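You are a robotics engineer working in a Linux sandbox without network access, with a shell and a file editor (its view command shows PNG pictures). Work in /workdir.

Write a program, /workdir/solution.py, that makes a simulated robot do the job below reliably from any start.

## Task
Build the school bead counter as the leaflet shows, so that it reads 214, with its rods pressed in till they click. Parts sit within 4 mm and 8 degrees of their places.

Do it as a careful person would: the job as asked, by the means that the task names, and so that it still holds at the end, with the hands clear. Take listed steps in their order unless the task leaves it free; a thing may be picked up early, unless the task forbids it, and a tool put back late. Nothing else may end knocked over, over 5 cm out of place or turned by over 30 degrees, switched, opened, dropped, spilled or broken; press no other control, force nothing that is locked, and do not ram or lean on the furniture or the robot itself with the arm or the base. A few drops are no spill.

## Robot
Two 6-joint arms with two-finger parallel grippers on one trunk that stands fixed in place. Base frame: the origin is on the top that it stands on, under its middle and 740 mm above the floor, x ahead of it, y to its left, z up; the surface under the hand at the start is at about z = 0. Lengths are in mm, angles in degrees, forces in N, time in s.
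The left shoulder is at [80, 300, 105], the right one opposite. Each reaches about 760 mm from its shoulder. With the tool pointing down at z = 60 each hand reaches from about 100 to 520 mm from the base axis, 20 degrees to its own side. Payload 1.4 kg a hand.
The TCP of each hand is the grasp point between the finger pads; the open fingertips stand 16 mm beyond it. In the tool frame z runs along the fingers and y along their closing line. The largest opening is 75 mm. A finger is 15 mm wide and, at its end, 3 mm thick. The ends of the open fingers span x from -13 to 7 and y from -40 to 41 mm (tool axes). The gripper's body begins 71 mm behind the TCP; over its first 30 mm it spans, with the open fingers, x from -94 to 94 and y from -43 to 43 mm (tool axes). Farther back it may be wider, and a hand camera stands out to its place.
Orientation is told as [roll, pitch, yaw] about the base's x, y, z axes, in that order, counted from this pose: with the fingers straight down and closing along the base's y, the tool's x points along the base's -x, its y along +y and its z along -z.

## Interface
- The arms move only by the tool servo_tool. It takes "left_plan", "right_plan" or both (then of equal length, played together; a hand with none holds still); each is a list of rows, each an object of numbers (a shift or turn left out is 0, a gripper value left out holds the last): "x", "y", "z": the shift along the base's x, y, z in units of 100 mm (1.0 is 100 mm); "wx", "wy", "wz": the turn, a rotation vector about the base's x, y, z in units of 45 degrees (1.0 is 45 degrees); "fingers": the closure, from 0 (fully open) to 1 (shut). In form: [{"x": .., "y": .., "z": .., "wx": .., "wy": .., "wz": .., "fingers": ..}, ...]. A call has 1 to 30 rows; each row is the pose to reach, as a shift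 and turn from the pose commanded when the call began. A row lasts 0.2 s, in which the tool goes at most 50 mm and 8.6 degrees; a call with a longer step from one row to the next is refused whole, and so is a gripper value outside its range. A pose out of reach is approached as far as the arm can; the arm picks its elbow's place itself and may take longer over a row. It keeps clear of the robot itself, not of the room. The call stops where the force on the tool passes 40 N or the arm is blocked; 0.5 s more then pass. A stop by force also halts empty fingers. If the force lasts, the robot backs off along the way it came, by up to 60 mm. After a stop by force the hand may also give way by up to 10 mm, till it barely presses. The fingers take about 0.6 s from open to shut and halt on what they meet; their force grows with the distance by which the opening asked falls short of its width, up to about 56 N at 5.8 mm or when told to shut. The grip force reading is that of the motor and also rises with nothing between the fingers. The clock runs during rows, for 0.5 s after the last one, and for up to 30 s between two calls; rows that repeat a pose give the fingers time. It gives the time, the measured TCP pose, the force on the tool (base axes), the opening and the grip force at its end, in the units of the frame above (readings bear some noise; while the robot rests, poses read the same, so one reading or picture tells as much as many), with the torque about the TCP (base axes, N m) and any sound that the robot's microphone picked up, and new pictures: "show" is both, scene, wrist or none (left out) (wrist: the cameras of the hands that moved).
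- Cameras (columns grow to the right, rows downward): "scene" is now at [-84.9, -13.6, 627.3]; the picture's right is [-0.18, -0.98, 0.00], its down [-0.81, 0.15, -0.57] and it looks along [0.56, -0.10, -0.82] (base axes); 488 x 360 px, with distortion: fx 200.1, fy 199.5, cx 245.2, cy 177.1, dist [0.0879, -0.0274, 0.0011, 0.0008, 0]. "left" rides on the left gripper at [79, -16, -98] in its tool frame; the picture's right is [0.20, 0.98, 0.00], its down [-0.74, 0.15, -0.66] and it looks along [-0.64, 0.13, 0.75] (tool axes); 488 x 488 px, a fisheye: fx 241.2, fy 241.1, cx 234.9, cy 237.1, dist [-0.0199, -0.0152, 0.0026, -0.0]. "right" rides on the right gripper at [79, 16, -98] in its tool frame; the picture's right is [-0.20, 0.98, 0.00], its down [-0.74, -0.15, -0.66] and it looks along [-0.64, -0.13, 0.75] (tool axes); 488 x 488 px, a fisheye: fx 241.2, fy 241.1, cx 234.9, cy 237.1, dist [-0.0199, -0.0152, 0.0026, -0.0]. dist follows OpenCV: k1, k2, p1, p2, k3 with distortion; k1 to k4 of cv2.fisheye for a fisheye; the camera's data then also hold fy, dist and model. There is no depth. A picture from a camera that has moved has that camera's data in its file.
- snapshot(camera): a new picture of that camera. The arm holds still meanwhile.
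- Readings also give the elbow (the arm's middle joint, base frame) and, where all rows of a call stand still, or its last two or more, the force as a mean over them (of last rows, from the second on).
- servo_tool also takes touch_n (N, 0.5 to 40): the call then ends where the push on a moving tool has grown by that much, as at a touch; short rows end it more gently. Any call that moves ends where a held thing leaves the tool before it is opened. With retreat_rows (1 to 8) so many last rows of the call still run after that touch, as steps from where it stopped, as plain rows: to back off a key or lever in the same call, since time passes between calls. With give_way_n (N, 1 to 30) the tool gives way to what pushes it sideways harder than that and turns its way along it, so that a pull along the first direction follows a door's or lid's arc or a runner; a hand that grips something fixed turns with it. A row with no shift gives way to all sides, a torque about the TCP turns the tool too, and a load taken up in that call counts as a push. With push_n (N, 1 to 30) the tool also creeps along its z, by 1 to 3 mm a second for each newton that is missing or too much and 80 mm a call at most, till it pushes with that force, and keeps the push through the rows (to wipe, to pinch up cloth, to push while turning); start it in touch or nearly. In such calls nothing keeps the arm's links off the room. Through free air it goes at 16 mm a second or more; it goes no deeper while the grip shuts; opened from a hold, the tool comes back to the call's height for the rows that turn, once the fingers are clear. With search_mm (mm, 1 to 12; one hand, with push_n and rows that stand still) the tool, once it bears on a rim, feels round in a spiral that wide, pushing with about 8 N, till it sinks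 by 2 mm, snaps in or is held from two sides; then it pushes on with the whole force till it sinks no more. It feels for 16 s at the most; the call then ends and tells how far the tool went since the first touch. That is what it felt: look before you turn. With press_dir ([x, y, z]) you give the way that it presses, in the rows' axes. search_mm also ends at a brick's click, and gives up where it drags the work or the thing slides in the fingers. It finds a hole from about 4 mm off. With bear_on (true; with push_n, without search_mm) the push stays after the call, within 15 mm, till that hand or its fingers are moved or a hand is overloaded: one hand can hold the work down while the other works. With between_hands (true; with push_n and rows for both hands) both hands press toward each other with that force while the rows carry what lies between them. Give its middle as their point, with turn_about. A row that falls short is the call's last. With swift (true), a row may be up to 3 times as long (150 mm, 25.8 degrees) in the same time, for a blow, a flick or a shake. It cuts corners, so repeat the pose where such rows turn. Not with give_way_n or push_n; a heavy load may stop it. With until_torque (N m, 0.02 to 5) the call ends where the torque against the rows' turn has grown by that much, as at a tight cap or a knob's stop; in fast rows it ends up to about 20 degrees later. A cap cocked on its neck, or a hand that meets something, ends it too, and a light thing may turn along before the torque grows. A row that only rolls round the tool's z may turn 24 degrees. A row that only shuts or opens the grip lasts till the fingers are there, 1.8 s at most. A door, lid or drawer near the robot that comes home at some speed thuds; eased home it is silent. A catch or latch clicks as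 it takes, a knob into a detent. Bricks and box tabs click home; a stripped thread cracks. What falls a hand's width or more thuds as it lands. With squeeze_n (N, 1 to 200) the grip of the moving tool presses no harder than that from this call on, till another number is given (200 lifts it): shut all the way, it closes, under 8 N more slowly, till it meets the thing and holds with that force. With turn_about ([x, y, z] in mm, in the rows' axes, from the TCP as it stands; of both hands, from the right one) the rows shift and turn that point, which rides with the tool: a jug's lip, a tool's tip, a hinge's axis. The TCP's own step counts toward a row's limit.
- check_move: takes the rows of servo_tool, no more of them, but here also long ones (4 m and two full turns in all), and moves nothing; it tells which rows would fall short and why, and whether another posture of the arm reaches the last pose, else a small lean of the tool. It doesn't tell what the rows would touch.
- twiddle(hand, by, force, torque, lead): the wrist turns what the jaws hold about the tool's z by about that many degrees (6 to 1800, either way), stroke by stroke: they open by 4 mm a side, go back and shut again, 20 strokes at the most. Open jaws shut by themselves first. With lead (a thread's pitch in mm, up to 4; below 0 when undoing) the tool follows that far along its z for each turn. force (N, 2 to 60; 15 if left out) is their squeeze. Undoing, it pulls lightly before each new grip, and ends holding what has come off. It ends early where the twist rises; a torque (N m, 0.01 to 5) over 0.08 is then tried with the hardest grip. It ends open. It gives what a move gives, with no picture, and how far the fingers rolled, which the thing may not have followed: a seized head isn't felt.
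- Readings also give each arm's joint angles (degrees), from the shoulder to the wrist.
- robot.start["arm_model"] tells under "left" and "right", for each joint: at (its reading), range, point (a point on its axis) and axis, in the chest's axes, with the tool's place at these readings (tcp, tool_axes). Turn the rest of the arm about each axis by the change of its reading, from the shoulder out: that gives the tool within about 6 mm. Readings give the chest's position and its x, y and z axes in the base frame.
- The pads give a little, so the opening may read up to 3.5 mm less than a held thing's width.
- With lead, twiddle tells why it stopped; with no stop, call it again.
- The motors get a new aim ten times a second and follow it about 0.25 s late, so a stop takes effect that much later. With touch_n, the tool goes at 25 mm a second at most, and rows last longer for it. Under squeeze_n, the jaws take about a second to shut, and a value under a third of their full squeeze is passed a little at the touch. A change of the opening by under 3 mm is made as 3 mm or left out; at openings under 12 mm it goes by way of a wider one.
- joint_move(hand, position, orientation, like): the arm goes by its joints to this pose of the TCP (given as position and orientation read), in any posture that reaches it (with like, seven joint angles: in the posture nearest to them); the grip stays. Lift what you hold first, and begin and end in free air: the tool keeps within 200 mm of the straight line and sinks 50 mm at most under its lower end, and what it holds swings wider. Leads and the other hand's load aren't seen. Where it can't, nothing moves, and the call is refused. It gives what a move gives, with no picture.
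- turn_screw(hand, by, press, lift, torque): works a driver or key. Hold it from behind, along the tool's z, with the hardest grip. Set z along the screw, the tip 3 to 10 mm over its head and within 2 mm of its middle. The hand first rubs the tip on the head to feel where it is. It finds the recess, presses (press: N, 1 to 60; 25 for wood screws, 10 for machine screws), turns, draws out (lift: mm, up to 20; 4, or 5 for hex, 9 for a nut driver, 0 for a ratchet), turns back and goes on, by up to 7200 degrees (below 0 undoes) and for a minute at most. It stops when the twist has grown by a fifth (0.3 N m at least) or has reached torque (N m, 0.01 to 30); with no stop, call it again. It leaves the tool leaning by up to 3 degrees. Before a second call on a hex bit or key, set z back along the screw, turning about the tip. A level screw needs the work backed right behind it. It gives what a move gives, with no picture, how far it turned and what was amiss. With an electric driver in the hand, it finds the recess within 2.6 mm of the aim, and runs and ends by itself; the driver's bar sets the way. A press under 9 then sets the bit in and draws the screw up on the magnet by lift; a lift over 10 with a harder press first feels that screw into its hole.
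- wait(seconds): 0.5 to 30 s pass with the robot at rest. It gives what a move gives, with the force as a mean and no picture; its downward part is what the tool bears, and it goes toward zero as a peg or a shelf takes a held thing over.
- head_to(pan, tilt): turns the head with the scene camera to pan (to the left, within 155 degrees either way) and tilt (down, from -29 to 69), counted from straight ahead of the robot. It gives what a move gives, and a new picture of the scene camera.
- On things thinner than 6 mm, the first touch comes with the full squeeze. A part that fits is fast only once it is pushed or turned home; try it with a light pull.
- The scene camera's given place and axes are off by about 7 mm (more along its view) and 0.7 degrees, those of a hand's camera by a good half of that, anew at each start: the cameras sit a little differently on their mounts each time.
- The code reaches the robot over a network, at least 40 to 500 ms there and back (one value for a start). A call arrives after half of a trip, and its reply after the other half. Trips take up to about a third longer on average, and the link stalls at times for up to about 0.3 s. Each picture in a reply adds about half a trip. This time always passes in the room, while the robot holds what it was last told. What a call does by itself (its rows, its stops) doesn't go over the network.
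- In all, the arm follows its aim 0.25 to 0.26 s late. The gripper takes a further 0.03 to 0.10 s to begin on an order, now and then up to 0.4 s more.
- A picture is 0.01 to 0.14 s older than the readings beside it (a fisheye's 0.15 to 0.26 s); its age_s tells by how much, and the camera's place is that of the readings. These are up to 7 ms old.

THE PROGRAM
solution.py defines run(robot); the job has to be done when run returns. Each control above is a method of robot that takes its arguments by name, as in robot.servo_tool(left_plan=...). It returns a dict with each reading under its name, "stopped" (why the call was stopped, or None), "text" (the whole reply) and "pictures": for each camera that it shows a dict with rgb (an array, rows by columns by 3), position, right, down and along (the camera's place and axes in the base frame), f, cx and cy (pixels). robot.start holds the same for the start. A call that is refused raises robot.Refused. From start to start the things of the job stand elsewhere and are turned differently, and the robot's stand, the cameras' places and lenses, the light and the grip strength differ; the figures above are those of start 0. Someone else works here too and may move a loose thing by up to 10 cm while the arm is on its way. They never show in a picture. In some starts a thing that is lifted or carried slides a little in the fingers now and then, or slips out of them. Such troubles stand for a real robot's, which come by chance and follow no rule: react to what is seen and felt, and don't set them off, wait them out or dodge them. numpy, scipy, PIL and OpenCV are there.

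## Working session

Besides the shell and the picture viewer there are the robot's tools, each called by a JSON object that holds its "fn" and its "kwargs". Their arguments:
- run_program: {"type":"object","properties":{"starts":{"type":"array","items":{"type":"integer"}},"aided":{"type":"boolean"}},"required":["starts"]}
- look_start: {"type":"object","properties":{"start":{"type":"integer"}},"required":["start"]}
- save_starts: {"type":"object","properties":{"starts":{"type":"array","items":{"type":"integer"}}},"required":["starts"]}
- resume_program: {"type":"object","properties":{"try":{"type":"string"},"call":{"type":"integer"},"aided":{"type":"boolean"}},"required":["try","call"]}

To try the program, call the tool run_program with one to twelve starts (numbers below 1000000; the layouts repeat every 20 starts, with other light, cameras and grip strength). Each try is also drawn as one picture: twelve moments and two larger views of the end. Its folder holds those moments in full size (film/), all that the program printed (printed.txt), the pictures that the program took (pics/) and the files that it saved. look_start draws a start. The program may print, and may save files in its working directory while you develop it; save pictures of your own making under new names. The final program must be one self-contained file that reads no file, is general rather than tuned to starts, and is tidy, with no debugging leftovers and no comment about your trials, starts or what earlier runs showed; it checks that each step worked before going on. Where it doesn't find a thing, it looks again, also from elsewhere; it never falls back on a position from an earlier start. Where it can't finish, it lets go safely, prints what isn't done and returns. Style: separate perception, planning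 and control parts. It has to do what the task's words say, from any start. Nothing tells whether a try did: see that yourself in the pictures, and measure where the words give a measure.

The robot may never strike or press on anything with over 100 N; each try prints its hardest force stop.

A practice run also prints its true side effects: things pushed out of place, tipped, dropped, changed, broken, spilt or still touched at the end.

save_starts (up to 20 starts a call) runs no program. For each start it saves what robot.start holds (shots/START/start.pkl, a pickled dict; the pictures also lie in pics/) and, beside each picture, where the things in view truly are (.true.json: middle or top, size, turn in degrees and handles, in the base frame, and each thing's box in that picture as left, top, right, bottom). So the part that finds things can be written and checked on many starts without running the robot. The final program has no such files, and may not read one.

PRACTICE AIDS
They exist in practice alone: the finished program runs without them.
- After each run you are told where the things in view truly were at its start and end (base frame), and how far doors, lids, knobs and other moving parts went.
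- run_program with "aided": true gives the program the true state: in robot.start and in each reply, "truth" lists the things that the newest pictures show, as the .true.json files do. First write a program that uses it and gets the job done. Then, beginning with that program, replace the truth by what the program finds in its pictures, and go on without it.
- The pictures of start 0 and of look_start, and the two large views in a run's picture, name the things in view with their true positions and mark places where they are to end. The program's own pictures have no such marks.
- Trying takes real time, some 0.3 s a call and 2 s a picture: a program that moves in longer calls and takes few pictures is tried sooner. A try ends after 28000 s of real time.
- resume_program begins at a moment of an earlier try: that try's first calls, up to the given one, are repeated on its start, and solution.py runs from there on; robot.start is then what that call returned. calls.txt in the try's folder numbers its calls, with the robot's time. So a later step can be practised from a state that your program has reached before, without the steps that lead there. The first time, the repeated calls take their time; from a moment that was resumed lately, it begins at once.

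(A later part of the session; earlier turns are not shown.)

```bash
cd /workdir; cat src/50_control.py
```

```text
# ======================================================================================
# Control
# ======================================================================================

class Setback(Exception):
    """A step didn't work, and may be tried again."""


def reading_of(reply, side):
    roll, pitch, yaw = reply[side + "_orientation"]
    return frame(reply[side + "_position"], rotation(EZ * yaw) @ rotation(EY * pitch) @ rotation(EX * roll) @ TOOL_DOWN)


def rows_between(start, poses):
    """The rows of a plan that leads from start through the poses."""
    rows, last = [], np.zeros(3)
    for pose in poses:
        turn = turn_of(pose[:3, :3] @ start[:3, :3].T)
        last = min(turn, turn - 360 * unit(turn), key=lambda option: np.linalg.norm(option - last))
        change = np.r_[(pose[:3, 3] - start[:3, 3]) / 100, last / 45]
        rows.append(dict(zip(("x", "y", "z", "wx", "wy", "wz"), change.tolist())))
    return rows


class Hand:
    """Moves one arm to true poses, and keeps its model in step with the readings.

    aim is the reading that was last asked for. In free air it is set to the present reading before
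    each move, which takes out sag; in touch it is kept, so that the strain of the soft arm is known.
    """
    MOUNT_SIGMA = [3.3, 2.5, 3.3, 0.4, 0.4, 0.4]
    STIFFNESS = np.array([1.5, 1.5, 1.45, 0.4, 0.4, 0.4])
    MOST_ROWS = 22
    MOST_LAG = 24.0
    MOST_STRAIN = 16.0

    def __init__(self, robot, belief, side):
        start = robot.start
        self.robot, self.side = robot, side
        self.aim = reading_of(start, side)
        self.arm = Arm(belief, side, np.add(start["chest position"], start["arm_model"][side]["point"][0]), self.aim)
        self.arm.opening = start[side + "_grip_width"]
        self.mount = inverse(self.aim) @ picture_pose(start["pictures"][side])
        self.camera = Camera(belief, self.mount, self.MOUNT_SIGMA, self.arm)
        self.fingers = Fingers(belief, self.arm)
        fit_parts(View(start["pictures"][side], self.camera, self.fingers), [self.fingers])
        self.sounds, self.leaning = "", False

    def view(self):
        picture = self.robot.snapshot(camera=self.side)["pictures"][self.side]
        self.arm.moved_to(picture_pose(picture) @ inverse(self.mount))
        return View(picture, self.camera, self.fingers)

    def clears_robot(self, readings):
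        """Whether the arm could go through these readings without meeting the robot itself."""
        reply = self.robot.check_move(**{self.side + "_plan": rows_between(self.arm.reading, readings)})
        return "would meet" not in reply["text"]

    def _play(self, readings, stride=38.0, opening=None):
        """Asks for these readings in turn, in rows no longer than stride."""
        steps = []
        for a, b in zip([self.aim] + readings, readings):
            distance, angle = gap_between(a, b)
            count = int(max(1, np.ceil(distance / stride), np.ceil(angle / 7.5)))
            steps += [between(a, b, (i + 1) / count) for i in range(count)]
        grip = {} if opening is None else {"fingers": 1 - opening / WIDEST}
        for first in range(0, len(steps), self.MOST_ROWS):
            batch = steps[first:first + self.MOST_ROWS]
            reply = self.robot.servo_tool(**{self.side + "_plan": [{**row, **grip} for row in rows_between(self.aim, batch)]})
            self.arm.moved_to(reading_of(reply, self.side))
            self.arm.opening = reply[self.side + "_grip_width"]
            self.sounds += reply.get("heard") or ""
            self.leaning = "leant on" in reply["text"]
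            self.aim = self.arm.reading if reply["stopped"] or "out of reach" in reply["text"] else batch[-1]
            if reply["stopped"]:
                raise Setback(f"the {self.side} arm was stopped: {reply['stopped']}")

    def follow(self, poses, stride=38.0, opening=None):
        """Goes through free air."""
        self.aim = self.arm.reading
        self._play([self.arm.reading_for(pose) for pose in poses], stride, opening)
        if gap_between(poses[-1], self.arm.pose())[0] > self.MOST_LAG:
            raise Setback(f"the {self.side} arm is held up")

    def settle(self, pose, tolerance, point=(0, 0, 0)):
        """Goes through free air till a point of the tool's frame is within tolerance of its place, or nearly."""
        strain = np.zeros(3)
        for tries_left in range(7, -1, -1):
            now = self.arm.pose()
            miss, angle = apply(pose, point) - apply(now, point), gap_between(now, pose)[1]
            excess = np.linalg.norm(miss * [1, 1, 0.6]) - tolerance
            if (excess < 0 and angle < 1.0) or (excess < 2.5 and not tries_left):
                self.aim = self.arm.reading
                return
            self.follow([pose if angle > 0.6 else shifted(now, miss)], 12.0)
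            strain += self.aim[:3, 3] - self.arm.reading[:3, 3]
            if self.leaning or np.linalg.norm(strain) > self.MOST_STRAIN:
                break
        self.aim = shifted(self.arm.reading, strain)
        raise Setback(f"the {self.side} hand doesn't get to its place")

    def push(self, pose, stride, force=0.0):
        """Goes on in touch; with force, asks each joint for as much more as it yields when pressing down so hard."""
        joints = self.arm.joints_for(pose)
        tool, points, axes = self.arm.kinematics.chain(joints)
        torques = np.sum(axes * np.cross(tool[:3, 3] - points, -force * EZ), 1) / 1000
        self._play([self.arm.kinematics.chain(joints + torques / self.STIFFNESS)[0]] * 2, stride)

    def relax(self):
        """Takes back the strain of a push."""
        self._play([self.arm.reading] * 2, 10.0)

    def set_fingers(self, opening):
        self._play([self.aim], opening=opening)

    def spans(self, part):
        """Whether the fingers stand as far apart as the part is wide."""
        return -4.0 < self.arm.opening - 2 * part.half[1] < 0.3


class Worker:
    """The skills of the two hands: looking, travelling, picking up and mating."""
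    HEAD_SIGMA = [8.0, 8.0, 8.0, 0.9, 0.9, 0.9]
    NUDGES = [(0, 0), (0, 0), (2, 0), (-2, 0), (0, 2), (0, -2), (4, 0), (-4, 0)]
    LEEWAYS = (10.0, 3.0)
    MOST_CHECKS = 40

    def __init__(self, robot):
        self.robot, belief = robot, Belief()
        self.hands = [Hand(robot, belief, side) for side in ("right", "left")]
        self.head = Camera(belief, picture_pose(robot.start["pictures"]["scene"]), self.HEAD_SIGMA)
        self.scene = Scene(belief)
        self.planner = Planner(self.scene, [hand.arm for hand in self.hands])
        self.busy, self.goal = self.hands[0], None

    # ---- Travelling

    def engage(self, arm):
        """Returns the hand of this arm, once the other one has made way."""
        if arm is not self.busy.arm:
            self.park(self.busy)
            self.busy = next(hand for hand in self.hands if hand.arm is arm)
        return self.busy

    def rise(self, hand):
        column = self.planner.column(hand.arm, hand.arm.pose())
        if column[-1][2, 3] > column[0][2, 3] + 6:
            hand.follow(column[1:])

    def travel(self, hand, pose, short=0.0, opening=None):
        """Goes up, across at cruising height, and down to short above a pose."""
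        self.engage(hand.arm)
        self.rise(hand)
        self.goal, column = pose, self.planner.column(hand.arm, pose)
        legs = self.planner.cruise(hand.arm, hand.arm.pose(), column[-1])
        if legs is None:
            raise Setback(f"the {hand.side} arm has no clear way")
        hand.follow([step for leg in legs for step in leg + leg[-1:]], 45.0, opening)
        descent = [step for step in column[-2::-1] if step[2, 3] >= pose[2, 3] + short]
        if descent:
            hand.follow(descent)

    def park(self, hand):
        self.busy = hand
        if gap_between(hand.arm.pose(), self.planner.home(hand.arm))[0] > 30:
            self.travel(hand, self.planner.home(hand.arm))

    def first_in_reach(self, options, leeways=LEEWAYS):
        """The best of these grips or stances that keeps clear of the robot itself by one of the leeways, or None."""
        options = sorted(options, key=lambda option: -option.score)[:self.MOST_CHECKS]
        for leeway, option in itertools.product(leeways, options):
            hand = self.engage(option.arm)
            if hand.clears_robot(self.planner.trial_route(option.arm, option.pose(-option.depth), leeway)):
                return option
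        return None

    def recover(self):
        """After a setback, takes the strain off the working hand and draws it up."""
        hand = self.busy
        if self.goal is not None:
            self.planner.failed_at.append((hand.arm, self.goal))
        self.goal = None
        hand.relax()
        self._has_lost_load(hand)
        self.rise(hand)

    # ---- Looking

    def head_view(self):
        return View(self.robot.snapshot(camera="scene")["pictures"]["scene"], self.head)

    def _has_lost_load(self, hand):
        part = hand.arm.load
        if part is None or hand.spans(part):
            return False
        self.scene.set_down(part, part.position(), lost=True)
        return True

    def check_load(self, hand):
        part = hand.arm.load
        if self._has_lost_load(hand):
            raise Setback(f"the {part.name} has slipped out of the fingers")

    def look(self, hand, *wanted, around=None):
        """Takes a picture with a hand's camera; returns whether it confirms all the wanted parts."""
        self.check_load(hand)
        confirmed = self.scene.observe(hand.view(), wanted, around)
        return all(part in confirmed for part in wanted)

    def go_to_lookout(self, hands, target, facing=None):
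        """Brings the one of these hands that has the best view over a target; returns it, or None."""
        options = [(score + 3 * (hand is self.busy), hand, pose)
                   for hand in hands for score, pose in self.planner.lookouts(hand.arm, target, facing)]
        if not options:
            return None
        _, hand, pose = max(options, key=lambda option: option[0])
        self.travel(hand, pose)
        self.planner.looked_from.append((hand.arm, pose))
        return hand

    def inspect(self, part, target, facing=None):
        """Looks for a part around a target, from a lookout that hasn't been used yet if possible."""
        hand = self.go_to_lookout(self.hands, target, facing)
        return hand is not None and self.look(hand, part, around=target)

    def locate(self, part):
        """Searches for a lost part: with the head's camera, at its last place, and then all over the table."""
        self.scene.overview(self.head_view())
        near = part.position() if part.known else self.busy.arm.pose()[:3, 3]
        return any(self.inspect(part, target) for target in [near] * part.known + self.planner.search_points(near))

    def need(self, part):
        if part.lost and not self.locate(part):
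            raise Setback(f"the {part.name} isn't to be found")

    def confirm(self, part):
        """Whether a part shows where it has just been left, from here or else from other sides."""
        return self.look(self.busy, part) or any(self.inspect(part, part.position()) for _ in range(3))

    def calibrate(self, hand, target):
        """Lets a hand's camera learn from the base and the beads how its arm truly stands."""
        for _ in range(3):
            view = self.go_to_lookout([hand], target) and hand.view()
            if view and self.scene.calibrate(view):
                self.scene.observe(view)
                return
        raise Setback(f"the {hand.side} camera doesn't recognise the parts")

    def _still_holds(self, hand, anchor, option, planned):
        """Looks at the part that a grip or stance refers to; returns whether that is still about as planned."""
        self.look(hand, anchor)
        if anchor.lost:
            raise Setback(f"the {anchor.name} isn't where it was")
        distance, angle = gap_between(planned, option.pose())
        return distance < 15 and angle < 5

    # ---- Picking up and putting down

    def _choose_grip(self, parts, seat):
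        """A grip on one of the parts that brings it to the seat, or else a grip or drag that takes it to a better place."""
        if all(part.root().lost for part in parts):
            self.need(parts[0].root())
        parts = sorted((part for part in parts if not part.root().lost),
                       key=lambda part: (part.lost, np.linalg.norm(part.position() - seat.pose()[:3, 3])))
        offers = (lambda part: self.planner.grips(part, [seat]),
                  lambda part: self.planner.grips(part, self.planner.relay_places(part, seat)),
                  self.planner.drags)
        for leeway, offer, part in itertools.product(self.LEEWAYS, offers, parts):
            grip = self.first_in_reach(offer(part), [leeway])
            if grip:
                return grip
        raise Setback(f"there is no way to grip the {parts[0].name}")

    def _reach_for(self, grip):
        """Brings the fingers to a part in steps, looking before each; returns the hand."""
        hand, part, planned = self.engage(grip.arm), grip.part, grip.pose()
        self.travel(hand, planned, 60.0 if isinstance(part, Rod) else 45.0, grip.opening)
        for gap, tolerance in ((18.0, 2.0), (0.0, 1.0)):
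            if not self._still_holds(hand, part.root(), grip, planned):
                raise Setback(f"the {part.name} lies otherwise than planned")
            hand.settle(grip.pose(gap), tolerance)
        return hand

    def pick(self, grip):
        hand, part = self._reach_for(grip), grip.part
        hand.set_fingers(0.0)
        if not hand.spans(part):
            hand.set_fingers(grip.opening)
            part.lost = True
            raise Setback(f"the fingers have missed the {part.name}")
        self.scene.grasped(hand.arm, part)

    def drag(self, drag):
        hand, bead, start = self._reach_for(drag), drag.part, drag.pose(-drag.PRESS)
        for share in np.linspace(0, 1, int(np.linalg.norm(drag.way) / 20) + 2):
            hand.push(shifted(start, share * drag.way), 5.0, 2.0)
        hand.relax()
        self.scene.set_down(bead, bead.position() + drag.way)
        self.rise(hand)
        self.confirm(bead)

    def let_go(self, hand, seat):
        """Opens the fingers on a part that is at its seat, and draws the hand up."""
        hand.relax()
        hand.set_fingers(hand.arm.load.OPENINGS[-1])
        self.scene.released(hand.arm, seat)
        self.rise(hand)

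    def put_down(self, hand, places):
        """Leaves the held part at the first of these resting places that it can be brought to."""
        part = hand.arm.load
        stance = next(filter(None, (self.first_in_reach(self.planner.stances(hand.arm, place)) for place in places)), None)
        if stance is None:
            raise Setback(f"there is no way to put the {part.name} down")
        self.travel(hand, stance.pose(), 35.0)
        if stance.depth:
            self.mate(hand, stance)
        else:
            self.look(hand)
            hand.settle(stance.pose(3.0), 1.5)
        hand.push(stance.pose(-stance.depth - 2.0), 3.0)
        self.let_go(hand, stance.seat)
        self.look(hand, part)

    def take(self, parts, seat):
        """Gets one of the parts into a hand; returns that hand."""
        for _ in range(4):
            for hand in self.hands:
                if hand.arm.load in parts:
                    return hand
            grip = self._choose_grip(parts, seat)
            (self.drag if isinstance(grip, Drag) else self.pick)(grip)
        raise Setback(f"the {parts[0].name} can't be got at")

    def bring(self, parts, seat):
        """Brings one of the parts high over the seat, with a change of grip on the way if need be; returns the stance."""
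        for _ in range(5):
            hand = self.take(parts, seat)
            stance = self.first_in_reach(self.planner.stances(hand.arm, seat))
            if stance is None:
                self.put_down(hand, self.planner.relay_places(hand.arm.load, seat))
                continue
            planned = stance.pose()
            self.travel(hand, planned, CRUISE)
            if self._still_holds(hand, self.scene.base, stance, planned):
                return stance
        raise Setback(f"there is no way to bring the {parts[0].name} to its place")

    # ---- Mating

    def _line_up(self, hand, stance, planned):
        """Comes down in steps till a picture shows the part just over its seat."""
        for gap in (18.0, 5.0, 5.0, 5.0):
            hand.settle(stance.pose(gap), 2.0 if gap > 5 else 1.5, stance.end())
            if not self._still_holds(hand, stance.seat.body.root(), stance, planned):
                raise Setback(f"the {stance.part.name} or its seat has shifted")
            if gap_between(hand.arm.pose(), stance.pose(5.0))[0] < 3.5:
                break

    def mate(self, hand, stance):
        """Starts the held part into its seat, and feels that it goes in."""
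        part, seat, planned = stance.part, stance.seat, stance.pose()
        for nudge in self.NUDGES:
            self._line_up(hand, stance, planned)
            nudge = rotation(EZ * bearing(-stance.pose()[:3, 0])) @ [*nudge, 0.0]
            hand.settle(shifted(stance.pose(3.0), nudge), 0.6, stance.end())
            hand.push(shifted(stance.pose(-part.PROBE), nudge), 4.0)
            self.check_load(hand)
            if -seat.gap(part) > part.ENTERED:
                self.scene.entered(part, seat)
                return
            self.scene.missed(part, seat)
            hand.push(shifted(stance.pose(8.0), nudge), 6.0)
        raise Setback(f"the {part.name} doesn't go in")
```

```bash
cd /workdir; cat src/60_task.py
```

```text
class Assembly:
    """The steps of the leaflet."""
    ATTEMPTS = 8

    def __init__(self, robot):
        self.robot, self.worker = robot, Worker(robot)
        self.scene, self.base = self.worker.scene, self.worker.scene.base

    def survey(self):
        """Finds the base and the beads, and calibrates both arms on them."""
        worker, scene = self.worker, self.scene
        right, left = worker.hands
        scene.first_overview(View(self.robot.start["pictures"]["scene"], worker.head))
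        if self.base.lost or sum(not bead.lost for bead in scene.beads) < 3:
            worker.park(left)
            worker.park(right)
            scene.first_overview(worker.head_view())
        beads = [bead.position() for bead in scene.beads if not bead.lost]
        if self.base.lost or not beads:
            raise Setback("the base and the beads aren't to be seen")
        worker.rise(right)
        worker.busy = left
        worker.calibrate(left, np.mean(beads, 0))
        worker.park(left)
        scene.note_hems(worker.head_view())
        worker.calibrate(right, self.base.position())
        scene.anchor(right.arm)

    def read_labels(self):
        """Looks at the base's long sides till it is clear which rod counts the hundreds."""
        base = self.base
        for side in (1, -1, 1, -1):
            self.worker.need(base)
            if abs(base.sense) < 3:
                self.worker.inspect(base, apply(base.pose(), side * base.half[1] * EY), side * base.pose()[:3, 1])
        if abs(base.sense) < 2:
            raise Setback("the labels on the base can't be read")

    def fit_rod(self, hole):
        worker, scene, base = self.worker, self.scene, self.base
        worker.need(base)
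        worker.need(scene.rod_tray)
        if not (scene.holder.known or worker.inspect(scene.holder, scene.rod_tray.position())):
            raise Setback("the rods aren't to be seen")
        seat = Seat(base, frame(base.mouth(hole) + Rod.half[2] * EZ), base.HOLE_DEPTH, hole)
        stance = worker.bring([rod for rod in scene.rods if rod not in base.rods], seat)
        hand, rod = worker.busy, stance.part
        hand.sounds = ""
        worker.mate(hand, stance)
        for force in (17.0, 25.0, 33.0):
            if "snap" not in hand.sounds:
                hand.push(stance.pose(-seat.depth), 6.0, force)
        if "snap" not in hand.sounds:
            hand.relax()
            if not worker.look(hand, base, rod) or seat.gap(rod) > 1.5 - seat.depth:
                raise Setback("the rod hasn't clicked")
        worker.let_go(hand, seat)
        worker.look(hand, rod)

    def _check_seated(self, part, seat):
        """Makes sure that a part shows in the counter, or else that it lies nowhere else."""
        if not self.worker.confirm(part):
            self.scene.set_down(part, part.position(), lost=True)
            if self.worker.locate(part):
                raise Setback(f"the {part.name} has fallen off")
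            self.base.attach(part, seat.hole)

    def thread_bead(self, column):
        worker, base = self.worker, self.base
        worker.need(base)
        hole = base.hole_of(column)
        seat = Seat(base.rods[hole], frame((Rod.half[2] + Bead.half[2]) * EZ), 40.0, hole)
        stance = worker.bring(self.scene.loose_beads(COLUMNS[column][0]), seat)
        hand = worker.busy
        worker.mate(hand, stance)
        hand.push(stance.pose(-worker.planner.free_depth(stance, 70.0)), 10.0)
        worker.let_go(hand, seat)
        self._check_seated(stance.part, seat)

    def fit_rail(self):
        worker, rail, seat = self.worker, self.scene.rail, RailSeat(self.base)
        worker.need(self.base)
        stance = worker.bring([rail], seat)
        hand = worker.busy
        worker.mate(hand, stance)
        hand.push(stance.pose(-seat.depth), 4.0, 6.0)
        worker.let_go(hand, seat)
        self._check_seated(rail, seat)
        for _ in range(3):
            ends = apply(rail.local_pose(), [self.base.PITCH * EX, -self.base.PITCH * EX])
            if ends[:, 2].max() < self.base.place_for(rail)[2] + 3.5:
                return
            worker.inspect(rail, rail.position())
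        raise Setback("the rail doesn't sit on all three rods")

    def steps(self):
        """Yields each step's name and action, in the leaflet's order."""
        yield "finding the parts", self.survey
        yield "reading the labels", self.read_labels
        for hole in sorted(range(3), key=lambda hole: -apply(self.base.pose(), self.base.mouth(hole))[1]):
            yield "pressing in a rod", functools.partial(self.fit_rod, hole)
        for column, (colour, count) in enumerate(COLUMNS):
            for _ in range(count):
                yield f"threading a {colour} bead", functools.partial(self.thread_bead, column)
        yield "setting the rail on", self.fit_rail

    def attempt(self, name, action):
        """Tries a step till it works; returns whether it did."""
        for count in range(self.ATTEMPTS):
            try:
                if count:
                    self.worker.recover()
                action()
                return True
            except (Setback, self.robot.Refused) as setback:
                print(f"{name}: {setback}")
        return False

    def clear_hands(self):
        """Puts down what is still held, and parks both hands."""
        worker = self.worker
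        worker.busy.relax()
        for hand in sorted(worker.hands, key=lambda hand: hand is not worker.busy):
            if hand.arm.load:
                worker.put_down(hand, worker.planner.resting_places(hand.arm.load))
            worker.park(hand)


def run(robot):
    assembly = Assembly(robot)
    for name, action in assembly.steps():
        if not assembly.attempt(name, action):
            print(f"Not done: {name}, and the steps after it.")
            break
    else:
        print("The bead counter is built and reads 214.")
    if not assembly.attempt("clearing the hands", assembly.clear_hands):
        print("Not done: clearing the hands.")
```

```bash
cd /workdir; cat src/30_vision.py
```

```text
# ======================================================================================
# Perception
# ======================================================================================

def ramp(values, low, high):
    return np.clip((values - low) / (high - low), 0, 1).astype(np.float32)


def picture_pose(picture):
    left, _, right = np.linalg.svd(np.array([picture["right"], picture["down"], picture["along"]], float).T)
    return frame(picture["position"], left @ right)


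class Camera(Body):
    """A camera with the error of its mount, and the colour that the table's wood has in it."""

    def __init__(self, *args):
        super().__init__(*args)
        self.wood = np.array([122.0, 105.0, 79.0])

    def learn_wood(self, rgb):
        pixels = cv2.resize(rgb, None, fx=0.25, fy=0.25, interpolation=cv2.INTER_AREA).reshape(-1, 3) + 1.0
        warm, yellow = np.log(pixels[:, 0] / pixels[:, 1]), np.log(pixels[:, 1] / pixels[:, 2])
        wooden = (warm > 0.05) & (warm < 0.45) & (yellow > 0.15) & (yellow < 0.6) & (pixels[:, 1] > 40)
        if wooden.mean() > 0.08:
            ratios = np.exp([np.median(warm[wooden]), 0.0, -np.median(yellow[wooden])])
            self.wood = np.median(pixels[wooden, 1]) * ratios


class View:
    """One picture: its lens, its colours relative to the wood, and where the gripper hides it."""

    def __init__(self, picture, camera, fingers=None):
        self.camera, self.fingers = camera, fingers
        self.focal = np.array([picture["f"], picture.get("fy", picture["f"])], float)
        self.centre = np.array([picture["cx"], picture["cy"]], float)
        self.distortion = np.array(picture.get("dist", np.zeros(5)), float)
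        self.fisheye = picture.get("model") == "fisheye"
        rgb = np.ascontiguousarray(picture["rgb"])
        camera.learn_wood(rgb)
        self.image = cv2.GaussianBlur((rgb / camera.wood).astype(np.float32), (0, 0), 0.6)
        self.maps = self._colour_maps()
        self.lens = np.ones(rgb.shape[:2], np.float32)
        if self.fisheye:
            rows, columns = np.indices(rgb.shape[:2])
            self.lens = (np.hypot(columns - self.centre[0], rows - self.centre[1]) < 245).astype(np.float32)
        self.open = self.lens * (1 - self._gripper_mask())

    def _colour_maps(self):
        red, green, blue = np.moveaxis(np.log(cv2.GaussianBlur(self.image, (0, 0), 0.5) + 0.04), 2, 0)
        a, b, light = red - green, green - blue, self.image.mean(2)
        lit = ramp(self.image.max(2), 0.15, 0.3)
        return {
            "red": ramp(a, 0.15, 0.4) * ramp(b - 0.3 * a, 0.1, -0.05) * lit,
            "yellow": ramp(b, 0.2, 0.45) * ramp(np.abs(a), 0.35, 0.2) * lit,
            "green": ramp(a, -0.25, -0.5) * ramp(b, -0.27, -0.12) * lit,
            "blue": ramp(a + b, -0.65, -1.0) * ramp(b, -0.38, -0.55) * lit,
            "white": ramp(np.hypot(a + 0.19, b + 0.3), 0.24, 0.14) * ramp(light, 0.6, 0.9),
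            "wood": ramp(np.hypot(a, 0.7 * b), 0.22, 0.14) * lit,
            "cloth": ramp(np.hypot(a + 0.19, b + 0.3), 0.25, 0.35) * ramp(a, -0.15, -0.25) * lit,
            "dark": ramp(light, 1.1, 0.2),
            "light": light,
        }

    def _gripper_mask(self):
        mask = np.zeros(self.lens.shape, np.uint8)
        if self.fingers is not None:
            for cloud in self.fingers.hulls():
                dense = np.vstack([(cloud[:, None] * share + cloud * (1 - share)).reshape(-1, 3) for share in (0.25, 0.5)])
                pixels = self.project(apply(self.fingers.pose(), dense))
                cv2.fillConvexPoly(mask, cv2.convexHull(np.round(pixels).astype(np.int32)), 1)
        return cv2.dilate(mask, cv2.getStructuringElement(cv2.MORPH_ELLIPSE, (5, 5)))

    def eye(self):
        return self.camera.position()

    def project(self, points):
        x, y, z = np.moveaxis(apply(inverse(self.camera.pose()), points), -1, 0)
        k = self.distortion
        if self.fisheye:
            radius = np.hypot(x, y) + 1e-9
            angle = np.minimum(np.arctan2(radius, z), 1.5)
            scale = angle * np.polyval([k[3], k[2], k[1], k[0], 1], angle ** 2) / radius
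            return np.stack([x * scale, y * scale], -1) * self.focal + self.centre
        x, y = x / np.maximum(z, 1), y / np.maximum(z, 1)
        square = x * x + y * y
        scale = np.polyval([k[4], k[1], k[0], 1], np.minimum(square, 3.0))
        return np.stack([x * scale + 2 * k[2] * x * y + k[3] * (square + 2 * x * x),
                         y * scale + k[2] * (square + 2 * y * y) + 2 * k[3] * x * y], -1) * self.focal + self.centre

    def slopes(self, points):
        """How the pixels of points (n x 3) change with the points: n x 2 x 3."""
        pixels = self.project(points[:, None] + np.vstack([np.zeros(3), 0.1 * np.eye(3)]))
        return np.swapaxes(pixels[:, 1:] - pixels[:, :1], 1, 2) / 0.1

    @staticmethod
    def sample(image, pixels, mode=cv2.INTER_LINEAR):
        pixels = np.atleast_2d(pixels).astype(np.float32)
        grid = pixels.reshape(len(pixels), -1, 2)
        return cv2.remap(image, grid[..., 0], grid[..., 1], mode).reshape(pixels.shape[:-1] + image.shape[2:])

    def shows(self, points, solids, margin=1.5):
        """Which points are in the picture and hidden neither by the gripper nor by one of the solids."""
        shown, eye = self.sample(self.open, self.project(points)) > 0.99, self.eye()
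        for solid in solids:
            shown &= ~solid.hides(eye, points, margin)
        return shown


class Plan:
    """A view redrawn from above, as if everything lay at one height."""

    def __init__(self, view, low, high, z, step):
        self.view, self.step = view, step
        xs, ys = (np.arange(a, b, step) for a, b in zip(low[:2], high[:2]))
        self.points = np.stack(np.broadcast_arrays(xs[:, None], ys[None, :], float(z)), -1)
        self._pixels = view.project(self.points)
        self.open = view.sample(view.open, self._pixels)

    def of(self, name):
        return self.view.sample(self.view.maps[name], self._pixels)

    def image(self):
        return self.view.sample(self.view.image, self._pixels)

    def ring_mean(self, values, inner, outer):
        """The mean of the visible values between two radii round each point; unseen ones count a little, as 0."""
        reach = np.arange(-np.ceil(outer / self.step), np.ceil(outer / self.step) + 1) * self.step
        radii = np.hypot(reach[:, None], reach)
        kernel = ((radii >= inner) & (radii <= outer)).astype(np.float32)
        seen = cv2.filter2D(0.25 + 0.75 * self.open, -1, kernel, borderType=cv2.BORDER_REPLICATE)
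        return cv2.filter2D(values * self.open, -1, kernel, borderType=cv2.BORDER_REPLICATE) / seen

    def peaks(self, score, least, apart):
        """The points at which the score peaks, best first."""
        score, found = score.copy(), []
        while score.max() > least and len(found) < 80:
            point = self.points[np.unravel_index(score.argmax(), score.shape)]
            found.append(point)
            score[np.linalg.norm(self.points - point, axis=-1) < apart] = -1
        return found


WORK_LOW, WORK_HIGH = np.array([40.0, -600.0]), np.array([450.0, 450.0])
LEAST_SAMPLES = 14


def find_beads(view, colour, low=WORK_LOW, high=WORK_HIGH, hidden=()):
    """The places of the beads of one colour that lie on the table or in a tray."""
    plan = Plan(view, low, high, 9.0, 1.5)
    member = plan.of(colour)
    for solid in hidden:
        member = member * ~solid.hides(view.eye(), plan.points, 2.0)
    score = plan.ring_mean(member, 7.5, 15.5) - 1.2 * plan.ring_mean(member, 21, 27)
    return plan.peaks(score - 0.25 * plan.ring_mean(member, 0, 3), 0.3, 29)


def find_holes(view, around):
    """The places of dark holes in wood near a point at the height of the base's top."""
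    plan = Plan(view, around - 130, around + 130, 2 * Base.half[2] - 1.4, 1.0)
    light = plan.of("light")
    score = 1 - plan.ring_mean(light, 0, 4) / (plan.ring_mean(light, 8, 12) + 1e-3)
    return plan.peaks(score * (plan.ring_mean(plan.of("wood"), 9, 16) > 0.8) * plan.open, 0.3, 20)


def find_rectangles(view, half, z, colour, low=WORK_LOW, high=WORK_HIGH, step=2.5):
    """Rectangles at height z with sharp sides and this colour, as (score, position, heading), best first."""
    middle = np.append((low[:2] + high[:2]) / 2, z)
    radius = np.linalg.norm(high[:2] - low[:2]) / 2 + np.hypot(*half[:2])
    plan = Plan(view, middle - radius, middle + radius, z, step)
    member = plan.of(colour)
    if colour == "wood":
        light = cv2.GaussianBlur(plan.of("light"), (0, 0), 1.0)
        member = member * ramp(light / (cv2.GaussianBlur(light, (0, 0), 70 / step) + 1e-3), 0.95, 1.3)
    layers = np.dstack([np.log(plan.image() + 0.1), member])
    seen = cv2.erode(plan.open, np.ones((3, 3)))
    size, pivot = len(seen), (radius / step, radius / step)
    long, wide = (int(round(h / step)) for h in half[:2])
    found = []
    for heading in np.arange(0, 180, 3.0):
        warp = cv2.getRotationMatrix2D(pivot, heading, 1.0)
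        warp = cv2.invertAffineTransform(warp)
        turned, visible = cv2.warpAffine(layers, warp, (size, size)), cv2.warpAffine(seen, warp, (size, size))
        sides = []
        for axis, offset, box in ((0, long, (2 * wide - 1, 1)), (1, wide, (1, 2 * long - 1))):
            change = (np.roll(turned[..., :3], 1, axis) - np.roll(turned[..., :3], -1, axis)) * visible[..., None]
            sharp = cv2.blur(np.minimum(np.abs(cv2.blur(change, tuple(min(n, 5) for n in box))).max(2), 0.25), box) / 0.25
            sides += [np.roll(sharp, sign * offset, axis) for sign in (1, -1)]
        inner, outer = (2 * wide - 1, 2 * long - 1), (2 * wide + 9, 2 * long + 9)
        inside, around = (cv2.boxFilter(turned[..., 3] * visible, -1, box, normalize=False) for box in (inner, outer))
        contrast = inside / np.prod(inner) - (around - inside) / (np.prod(outer) - np.prod(inner))
        score = 0.5 * contrast + 0.35 * np.mean(sides, 0) + 0.15 * np.min(sides, 0)
        for _ in range(3):
            row, column = np.unravel_index(score.argmax(), score.shape)
            position = middle + rotation(EZ * heading) @ [row * step - radius, column * step - radius, 0]
            if np.all(position[:2] > low[:2]) and np.all(position[:2] < high[:2]):
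                found.append((score[row, column], position, heading))
            score[max(0, row - long):row + long, max(0, column - wide):column + wide] = -1
    distinct = []
    for candidate in sorted(found, key=lambda c: -c[0]):
        if all(np.linalg.norm(candidate[1] - other[1]) > half[1] for other in distinct):
            distinct.append(candidate)
    return distinct


def pixel_jacobian(view, body, points):
    """How the pixels of points that ride with a body change with the belief: n x 2 x size."""
    slopes = view.slopes(points)
    return np.concatenate([slopes, np.cross(points[:, None], slopes)], 2) @ (body.twists() - view.camera.twists())


def match_marks(view, marks, spots):
    """Brings a roughly known camera into line with known points.

    marks are (kind, body, point in the body's frame) and spots are (kind, pixel); the largest set of
    pairs that fits the belief is used. Returns the number of pairs.
    """
    belief = view.camera.belief

    def predict():
        points = [apply(body.pose(), point)[None] for _, body, point in marks]
        jacobian = np.concatenate([pixel_jacobian(view, mark[1], point) for mark, point in zip(marks, points)])
        return view.project(np.vstack(points)), jacobian

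    pixels, jacobian = predict()
    flat = jacobian.reshape(-1, len(belief.mean))
    spread = flat @ belief.cov @ flat.T + 2.0 ** 2 * np.eye(len(flat))
    pairs = [(i, j) for i, mark in enumerate(marks) for j, spot in enumerate(spots) if mark[0] == spot[0]]

    def surprise(chosen):
        rows = np.ravel([(2 * i, 2 * i + 1) for i, _ in chosen])
        miss = np.ravel([spots[j][1] - pixels[i] for i, j in chosen])
        return miss @ np.linalg.solve(spread[np.ix_(rows, rows)], miss)

    pairs = [pair for pair in pairs if surprise([pair]) < 25]
    best, best_score = [], 0.0
    for seed in itertools.combinations(pairs, 2):
        chosen = list(seed)
        if seed[0][0] == seed[1][0] or seed[0][1] == seed[1][1] or surprise(chosen) > 30:
            continue
        while True:
            free = [(surprise(chosen + [(i, j)]), (i, j)) for i, j in pairs if all(i != a and j != b for a, b in chosen)]
            if not free or min(free)[0] > surprise(chosen) + 12:
                break
            chosen.append(min(free)[1])
        if 15 * len(chosen) - surprise(chosen) > best_score:
            best, best_score = chosen, 15 * len(chosen) - surprise(chosen)
    if len(best) >= 3:
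        prior, rows = belief.save(), [i for i, _ in best]
        for _ in range(4):
            pixels, jacobian = predict()
            miss = (np.array([spots[j][1] for _, j in best]) - pixels[rows]).ravel()
            belief.correct(prior, jacobian[rows].reshape(len(miss), -1), miss, 1 / (2.5 ** 2 + miss ** 2))
    return len(best)


class Outline:
    """The visible outline of a part in a view, with the picture's edges across each of its samples."""
    STEP = 0.5

    def __init__(self, view, part, solids, alike=()):
        """solids may hide the part; against those in alike, which have its colour, it has no edge."""
        self.view, self.part = view, part
        pose, eye = part.pose(), view.eye()
        samples = part.outline(apply(inverse(pose), eye))
        if part is not view.fingers:
            points = apply(pose, samples[:, 0])
            shown = view.shows(points, solids)
            for solid in alike:
                shown &= ~solid.hides(eye, eye + 3 * (points - eye), 1.0)
            samples = samples[shown]
        self.local, self.outward = samples[:, 0], samples[:, 2]
        if len(self.local):
            slopes = view.slopes(self.points())
            along = unit(np.einsum("nij,nj->ni", slopes, samples[:, 1] @ pose[:3, :3].T))
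            outward = np.einsum("nij,nj->ni", slopes, self.outward @ pose[:3, :3].T)
            self.along, self.normals = along, unit(outward - along * np.sum(outward * along, 1, keepdims=True))
            self.scale = np.sum(outward * self.normals, 1)
            self.start = view.project(self.points())
            self.open = view.lens if part is view.fingers else view.open

    def points(self):
        return apply(self.part.pose(), self.local + self.part.belief.mean[self.part.swell] * self.outward)

    def offsets(self):
        """How far each sample has moved outward since the outline was taken."""
        return np.sum((self.view.project(self.points()) - self.start) * self.normals, 1)

    def jacobian(self):
        jacobian = np.einsum("ni,nij->nj", self.normals, pixel_jacobian(self.view, self.part, self.points()))
        jacobian[:, self.part.swell[0]] = self.scale
        return jacobian

    def support(self, on_edge):
        """The share of samples that lie on edges; a whole side of a box without any counts against it."""
        shares = [np.mean(on_edge)]
        if not self.part.is_round:
            sides = [self.outward @ out > 0.6 for out in (EX, -EX, EY, -EY)]
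            shares += [0.3 + 1.5 * np.mean(on_edge[side]) for side in sides if side.sum() >= 8]
        return min(shares)

    def scan(self, reach):
        """Offsets along the normals, and at each how strong an edge is there and how well it suits the part."""
        offsets = np.arange(-reach - 2.5, reach + 2.6, self.STEP)
        pixels = self.start[:, None] + offsets[:, None] * self.normals[:, None]
        colours = np.mean([self.view.sample(self.view.image, pixels + side * self.along[:, None], cv2.INTER_CUBIC)
                           for side in (-1.3, 0.0, 1.3)], 0)
        strength = np.linalg.norm(colours[:, 6:-4] - colours[:, 4:-6], axis=2)
        merit = np.sqrt(ramp(strength / (colours[:, 5:-5].mean(2) + 0.3), 0.012, 0.16))
        if self.part.colour:
            member = self.view.sample(self.view.maps[self.part.colour], pixels)
            merit *= np.maximum(ramp(member[:, :-10] - member[:, 10:], 0.05, 0.35), self.part.stray_merit)
        merit *= self.view.sample(self.open, pixels[:, 5:-5]) > 0.99
        return offsets[5:-5], strength, merit

    def edges(self, reach):
        """The sub-pixel offset and the merit of every edge along each normal (merit 0 where there is none)."""
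        offsets, strength, merit = self.scan(reach)
        before, here, after = strength[:, :-2], strength[:, 1:-1], strength[:, 2:]
        fraction = 0.5 * (before - after) / np.minimum(before - 2 * here + after, -1e-9)
        strongest = ndimage.maximum_filter1d(strength, 9, axis=1)[:, 1:-1]
        peak = (here >= before) & (here > after) & (here > 0.6 * strongest)
        return offsets[1:-1] + self.STEP * np.clip(fraction, -0.5, 0.5), merit[:, 1:-1] * peak

    def match(self, places, merit, width):
        """For each sample the way to its likeliest edge, the weight of that way, and whether it lies on the edge."""
        miss, rows = places - self.offsets()[:, None], np.arange(len(places))
        best = np.argmax(merit * np.exp(-0.5 * (miss / (1.5 * width)) ** 2), 1)
        miss, merit = miss[rows, best], merit[rows, best]
        weight = merit / (1 + (miss / width) ** 2) ** 2 / self.part.edge_sigma ** 2
        return miss, weight, (np.abs(miss) < np.maximum(1.0, 0.6 * self.scale)) & (merit > 0.25)


def likeliest_offsets(outlines, modes):
    """Searches the uncertain ways of outlines (modes: samples x ways, in pixels a sigma) for the best lie on edges."""
    reach, step = float(np.clip(np.ceil(3 * np.linalg.norm(modes, axis=1).max()), 3, 45)), Outline.STEP
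    merit = np.vstack([outline.edges(reach)[1] for outline in outlines])
    generator, rows = np.random.default_rng(0), np.arange(len(modes))
    tries = generator.normal(size=(1500, modes.shape[1])) * 1.2
    tries[0] = 0
    for width in (max(1.0, reach / 12), max(0.9, reach / 24), 0.8, 0.7):
        soft = np.minimum(ndimage.gaussian_filter1d(merit, width / step, axis=1) * (width / step * 2.5), 1)
        index = np.clip(np.round((tries @ modes.T + reach) / step).astype(int) - 1, 0, merit.shape[1] - 1)
        elite = tries[np.argsort(0.6 * np.sum(tries ** 2, 1) - soft[rows, index].sum(1))[:25]]
        jitter = np.minimum(0.6, width / np.sqrt(np.mean(modes ** 2, 0)))
        tries = np.vstack([elite, np.repeat(elite, 30, 0) + generator.normal(size=(750, modes.shape[1])) * jitter])
    return modes @ elite[0]


def fit_parts(view, parts, screens=lambda part: ((), ())):
    """Fits the outlines of a part and of what it carries to a view, and updates the belief.

    screens gives the solids that may hide a part, and those against which it has no edge. Returns
    the support of each part that shows enough of itself; that of the first one stands for all
    together, and the belief changes only where it is high enough.
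    """
    def trace():
        return [outline for outline in (Outline(view, part, *screens(part)) for part in parts) if len(outline.local) > 3]

    lead, belief, outlines = parts[0], parts[0].belief, trace()
    if sum(len(outline.local) for outline in outlines) < LEAST_SAMPLES:
        return {}
    before = belief.save()
    for outline in outlines:
        belief.fade(outline.part.swell, 0.7, outline.part.SWELL_SIGMA)
    prior, jacobian = belief.save(), np.vstack([outline.jacobian() for outline in outlines])
    values, vectors = np.linalg.eigh(jacobian @ belief.cov @ jacobian.T)
    if values[-1] > len(values) * 0.5 ** 2:
        modes = (vectors * np.sqrt(np.maximum(values, 1e-9)))[:, -5 - min(len(outlines), 4):]
        belief.correct(prior, jacobian, likeliest_offsets(outlines, modes), np.full(len(modes), 0.5))
    for width in (2.0, 1.2, 0.8):
        outlines = trace()
        if not outlines:
            belief.restore(before)
            return {}
        edges = [outline.edges(5.0) for outline in outlines]
        for _ in range(3):
            matches = [outline.match(*found, width) for outline, found in zip(outlines, edges)]
            miss, weight, on_edge = zip(*matches)
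            belief.correct(prior, np.vstack([outline.jacobian() for outline in outlines]), np.hstack(miss), np.hstack(weight))
    supports = {outline.part: outline.support(hits) for outline, hits in zip(outlines, on_edge) if len(hits) >= LEAST_SAMPLES - 3}
    supports[lead] = min(supports.get(lead, 1.0), np.mean(np.hstack(on_edge)) + 0.05 * (len(outlines) > 1))
    if supports[lead] < lead.least_support:
        belief.restore(before)
    return supports


def pin(view, part, points):
    """Ties a roughly placed part to the pixels at which these points of it now show."""
    points = apply(part.pose(), points)
    jacobian = pixel_jacobian(view, part, points).reshape(2 * len(points), -1)
    blur = np.maximum(1.0, 2.0 * np.linalg.norm(view.slopes(points), axis=2).ravel())
    part.belief.correct(part.belief.save(), jacobian, np.zeros(len(jacobian)), 1 / blur ** 2)


def read_labels(view, base, solids):
    """Evidence that the base's x runs from the red label to the green one (above 0) or the other way.

    The labels are on one long side, with the red one on the left of whoever faces them.
    """
    side = np.sign(apply(inverse(base.pose()), view.eye())[1])
    patch = np.array([[x, side * base.half[1], z] for x in np.linspace(-17, 17, 11) for z in (-6.0, -2.0, 2.0, 6.0)])
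    redness = []
    for x in (-base.PITCH, base.PITCH):
        points = apply(base.pose(), patch + x * EX)
        across = view.slopes(points[:1])[0] @ base.pose()[:3, ::2]
        height = 2 * base.half[2] * abs(np.linalg.det(across)) / np.linalg.norm(across[:, 0])
        points = points[view.shows(points, solids)]
        if len(points) < len(patch) / 2 or height < 6:
            return 0.0
        colours = np.log(view.sample(view.image, view.project(points)) + 0.03)
        redness.append(np.median(colours[:, 0] - colours[:, 1]))
    contrast = redness[0] - redness[1]
    if abs(contrast) > 0.5 and np.sign(contrast) == -side:
        return -3.0 * side
    return side * (2.0 if height > 9 else 1.0) if abs(contrast) < 0.15 else 0.0


def find_cloth(view, z, least):
    """Discs, as (middle on the table, radius of at least least), that cover the cloth if it lies at height z."""
    plan = Plan(view, WORK_LOW - [0, 200], WORK_HIGH + [50, 150], z, 5.0)
    disc = cv2.getStructuringElement(cv2.MORPH_ELLIPSE, (2 * int(least / plan.step) + 3,) * 2)
    cloth = cv2.morphologyEx((plan.of("cloth") > 0.5).astype(np.uint8), cv2.MORPH_OPEN, disc)
    depth = cv2.distanceTransform(cloth, cv2.DIST_L2, 3) * plan.step
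    return [(point * [1, 1, 0], depth[np.all(plan.points == point, -1)][0]) for point in plan.peaks(depth, least, 1.6 * least)]
```

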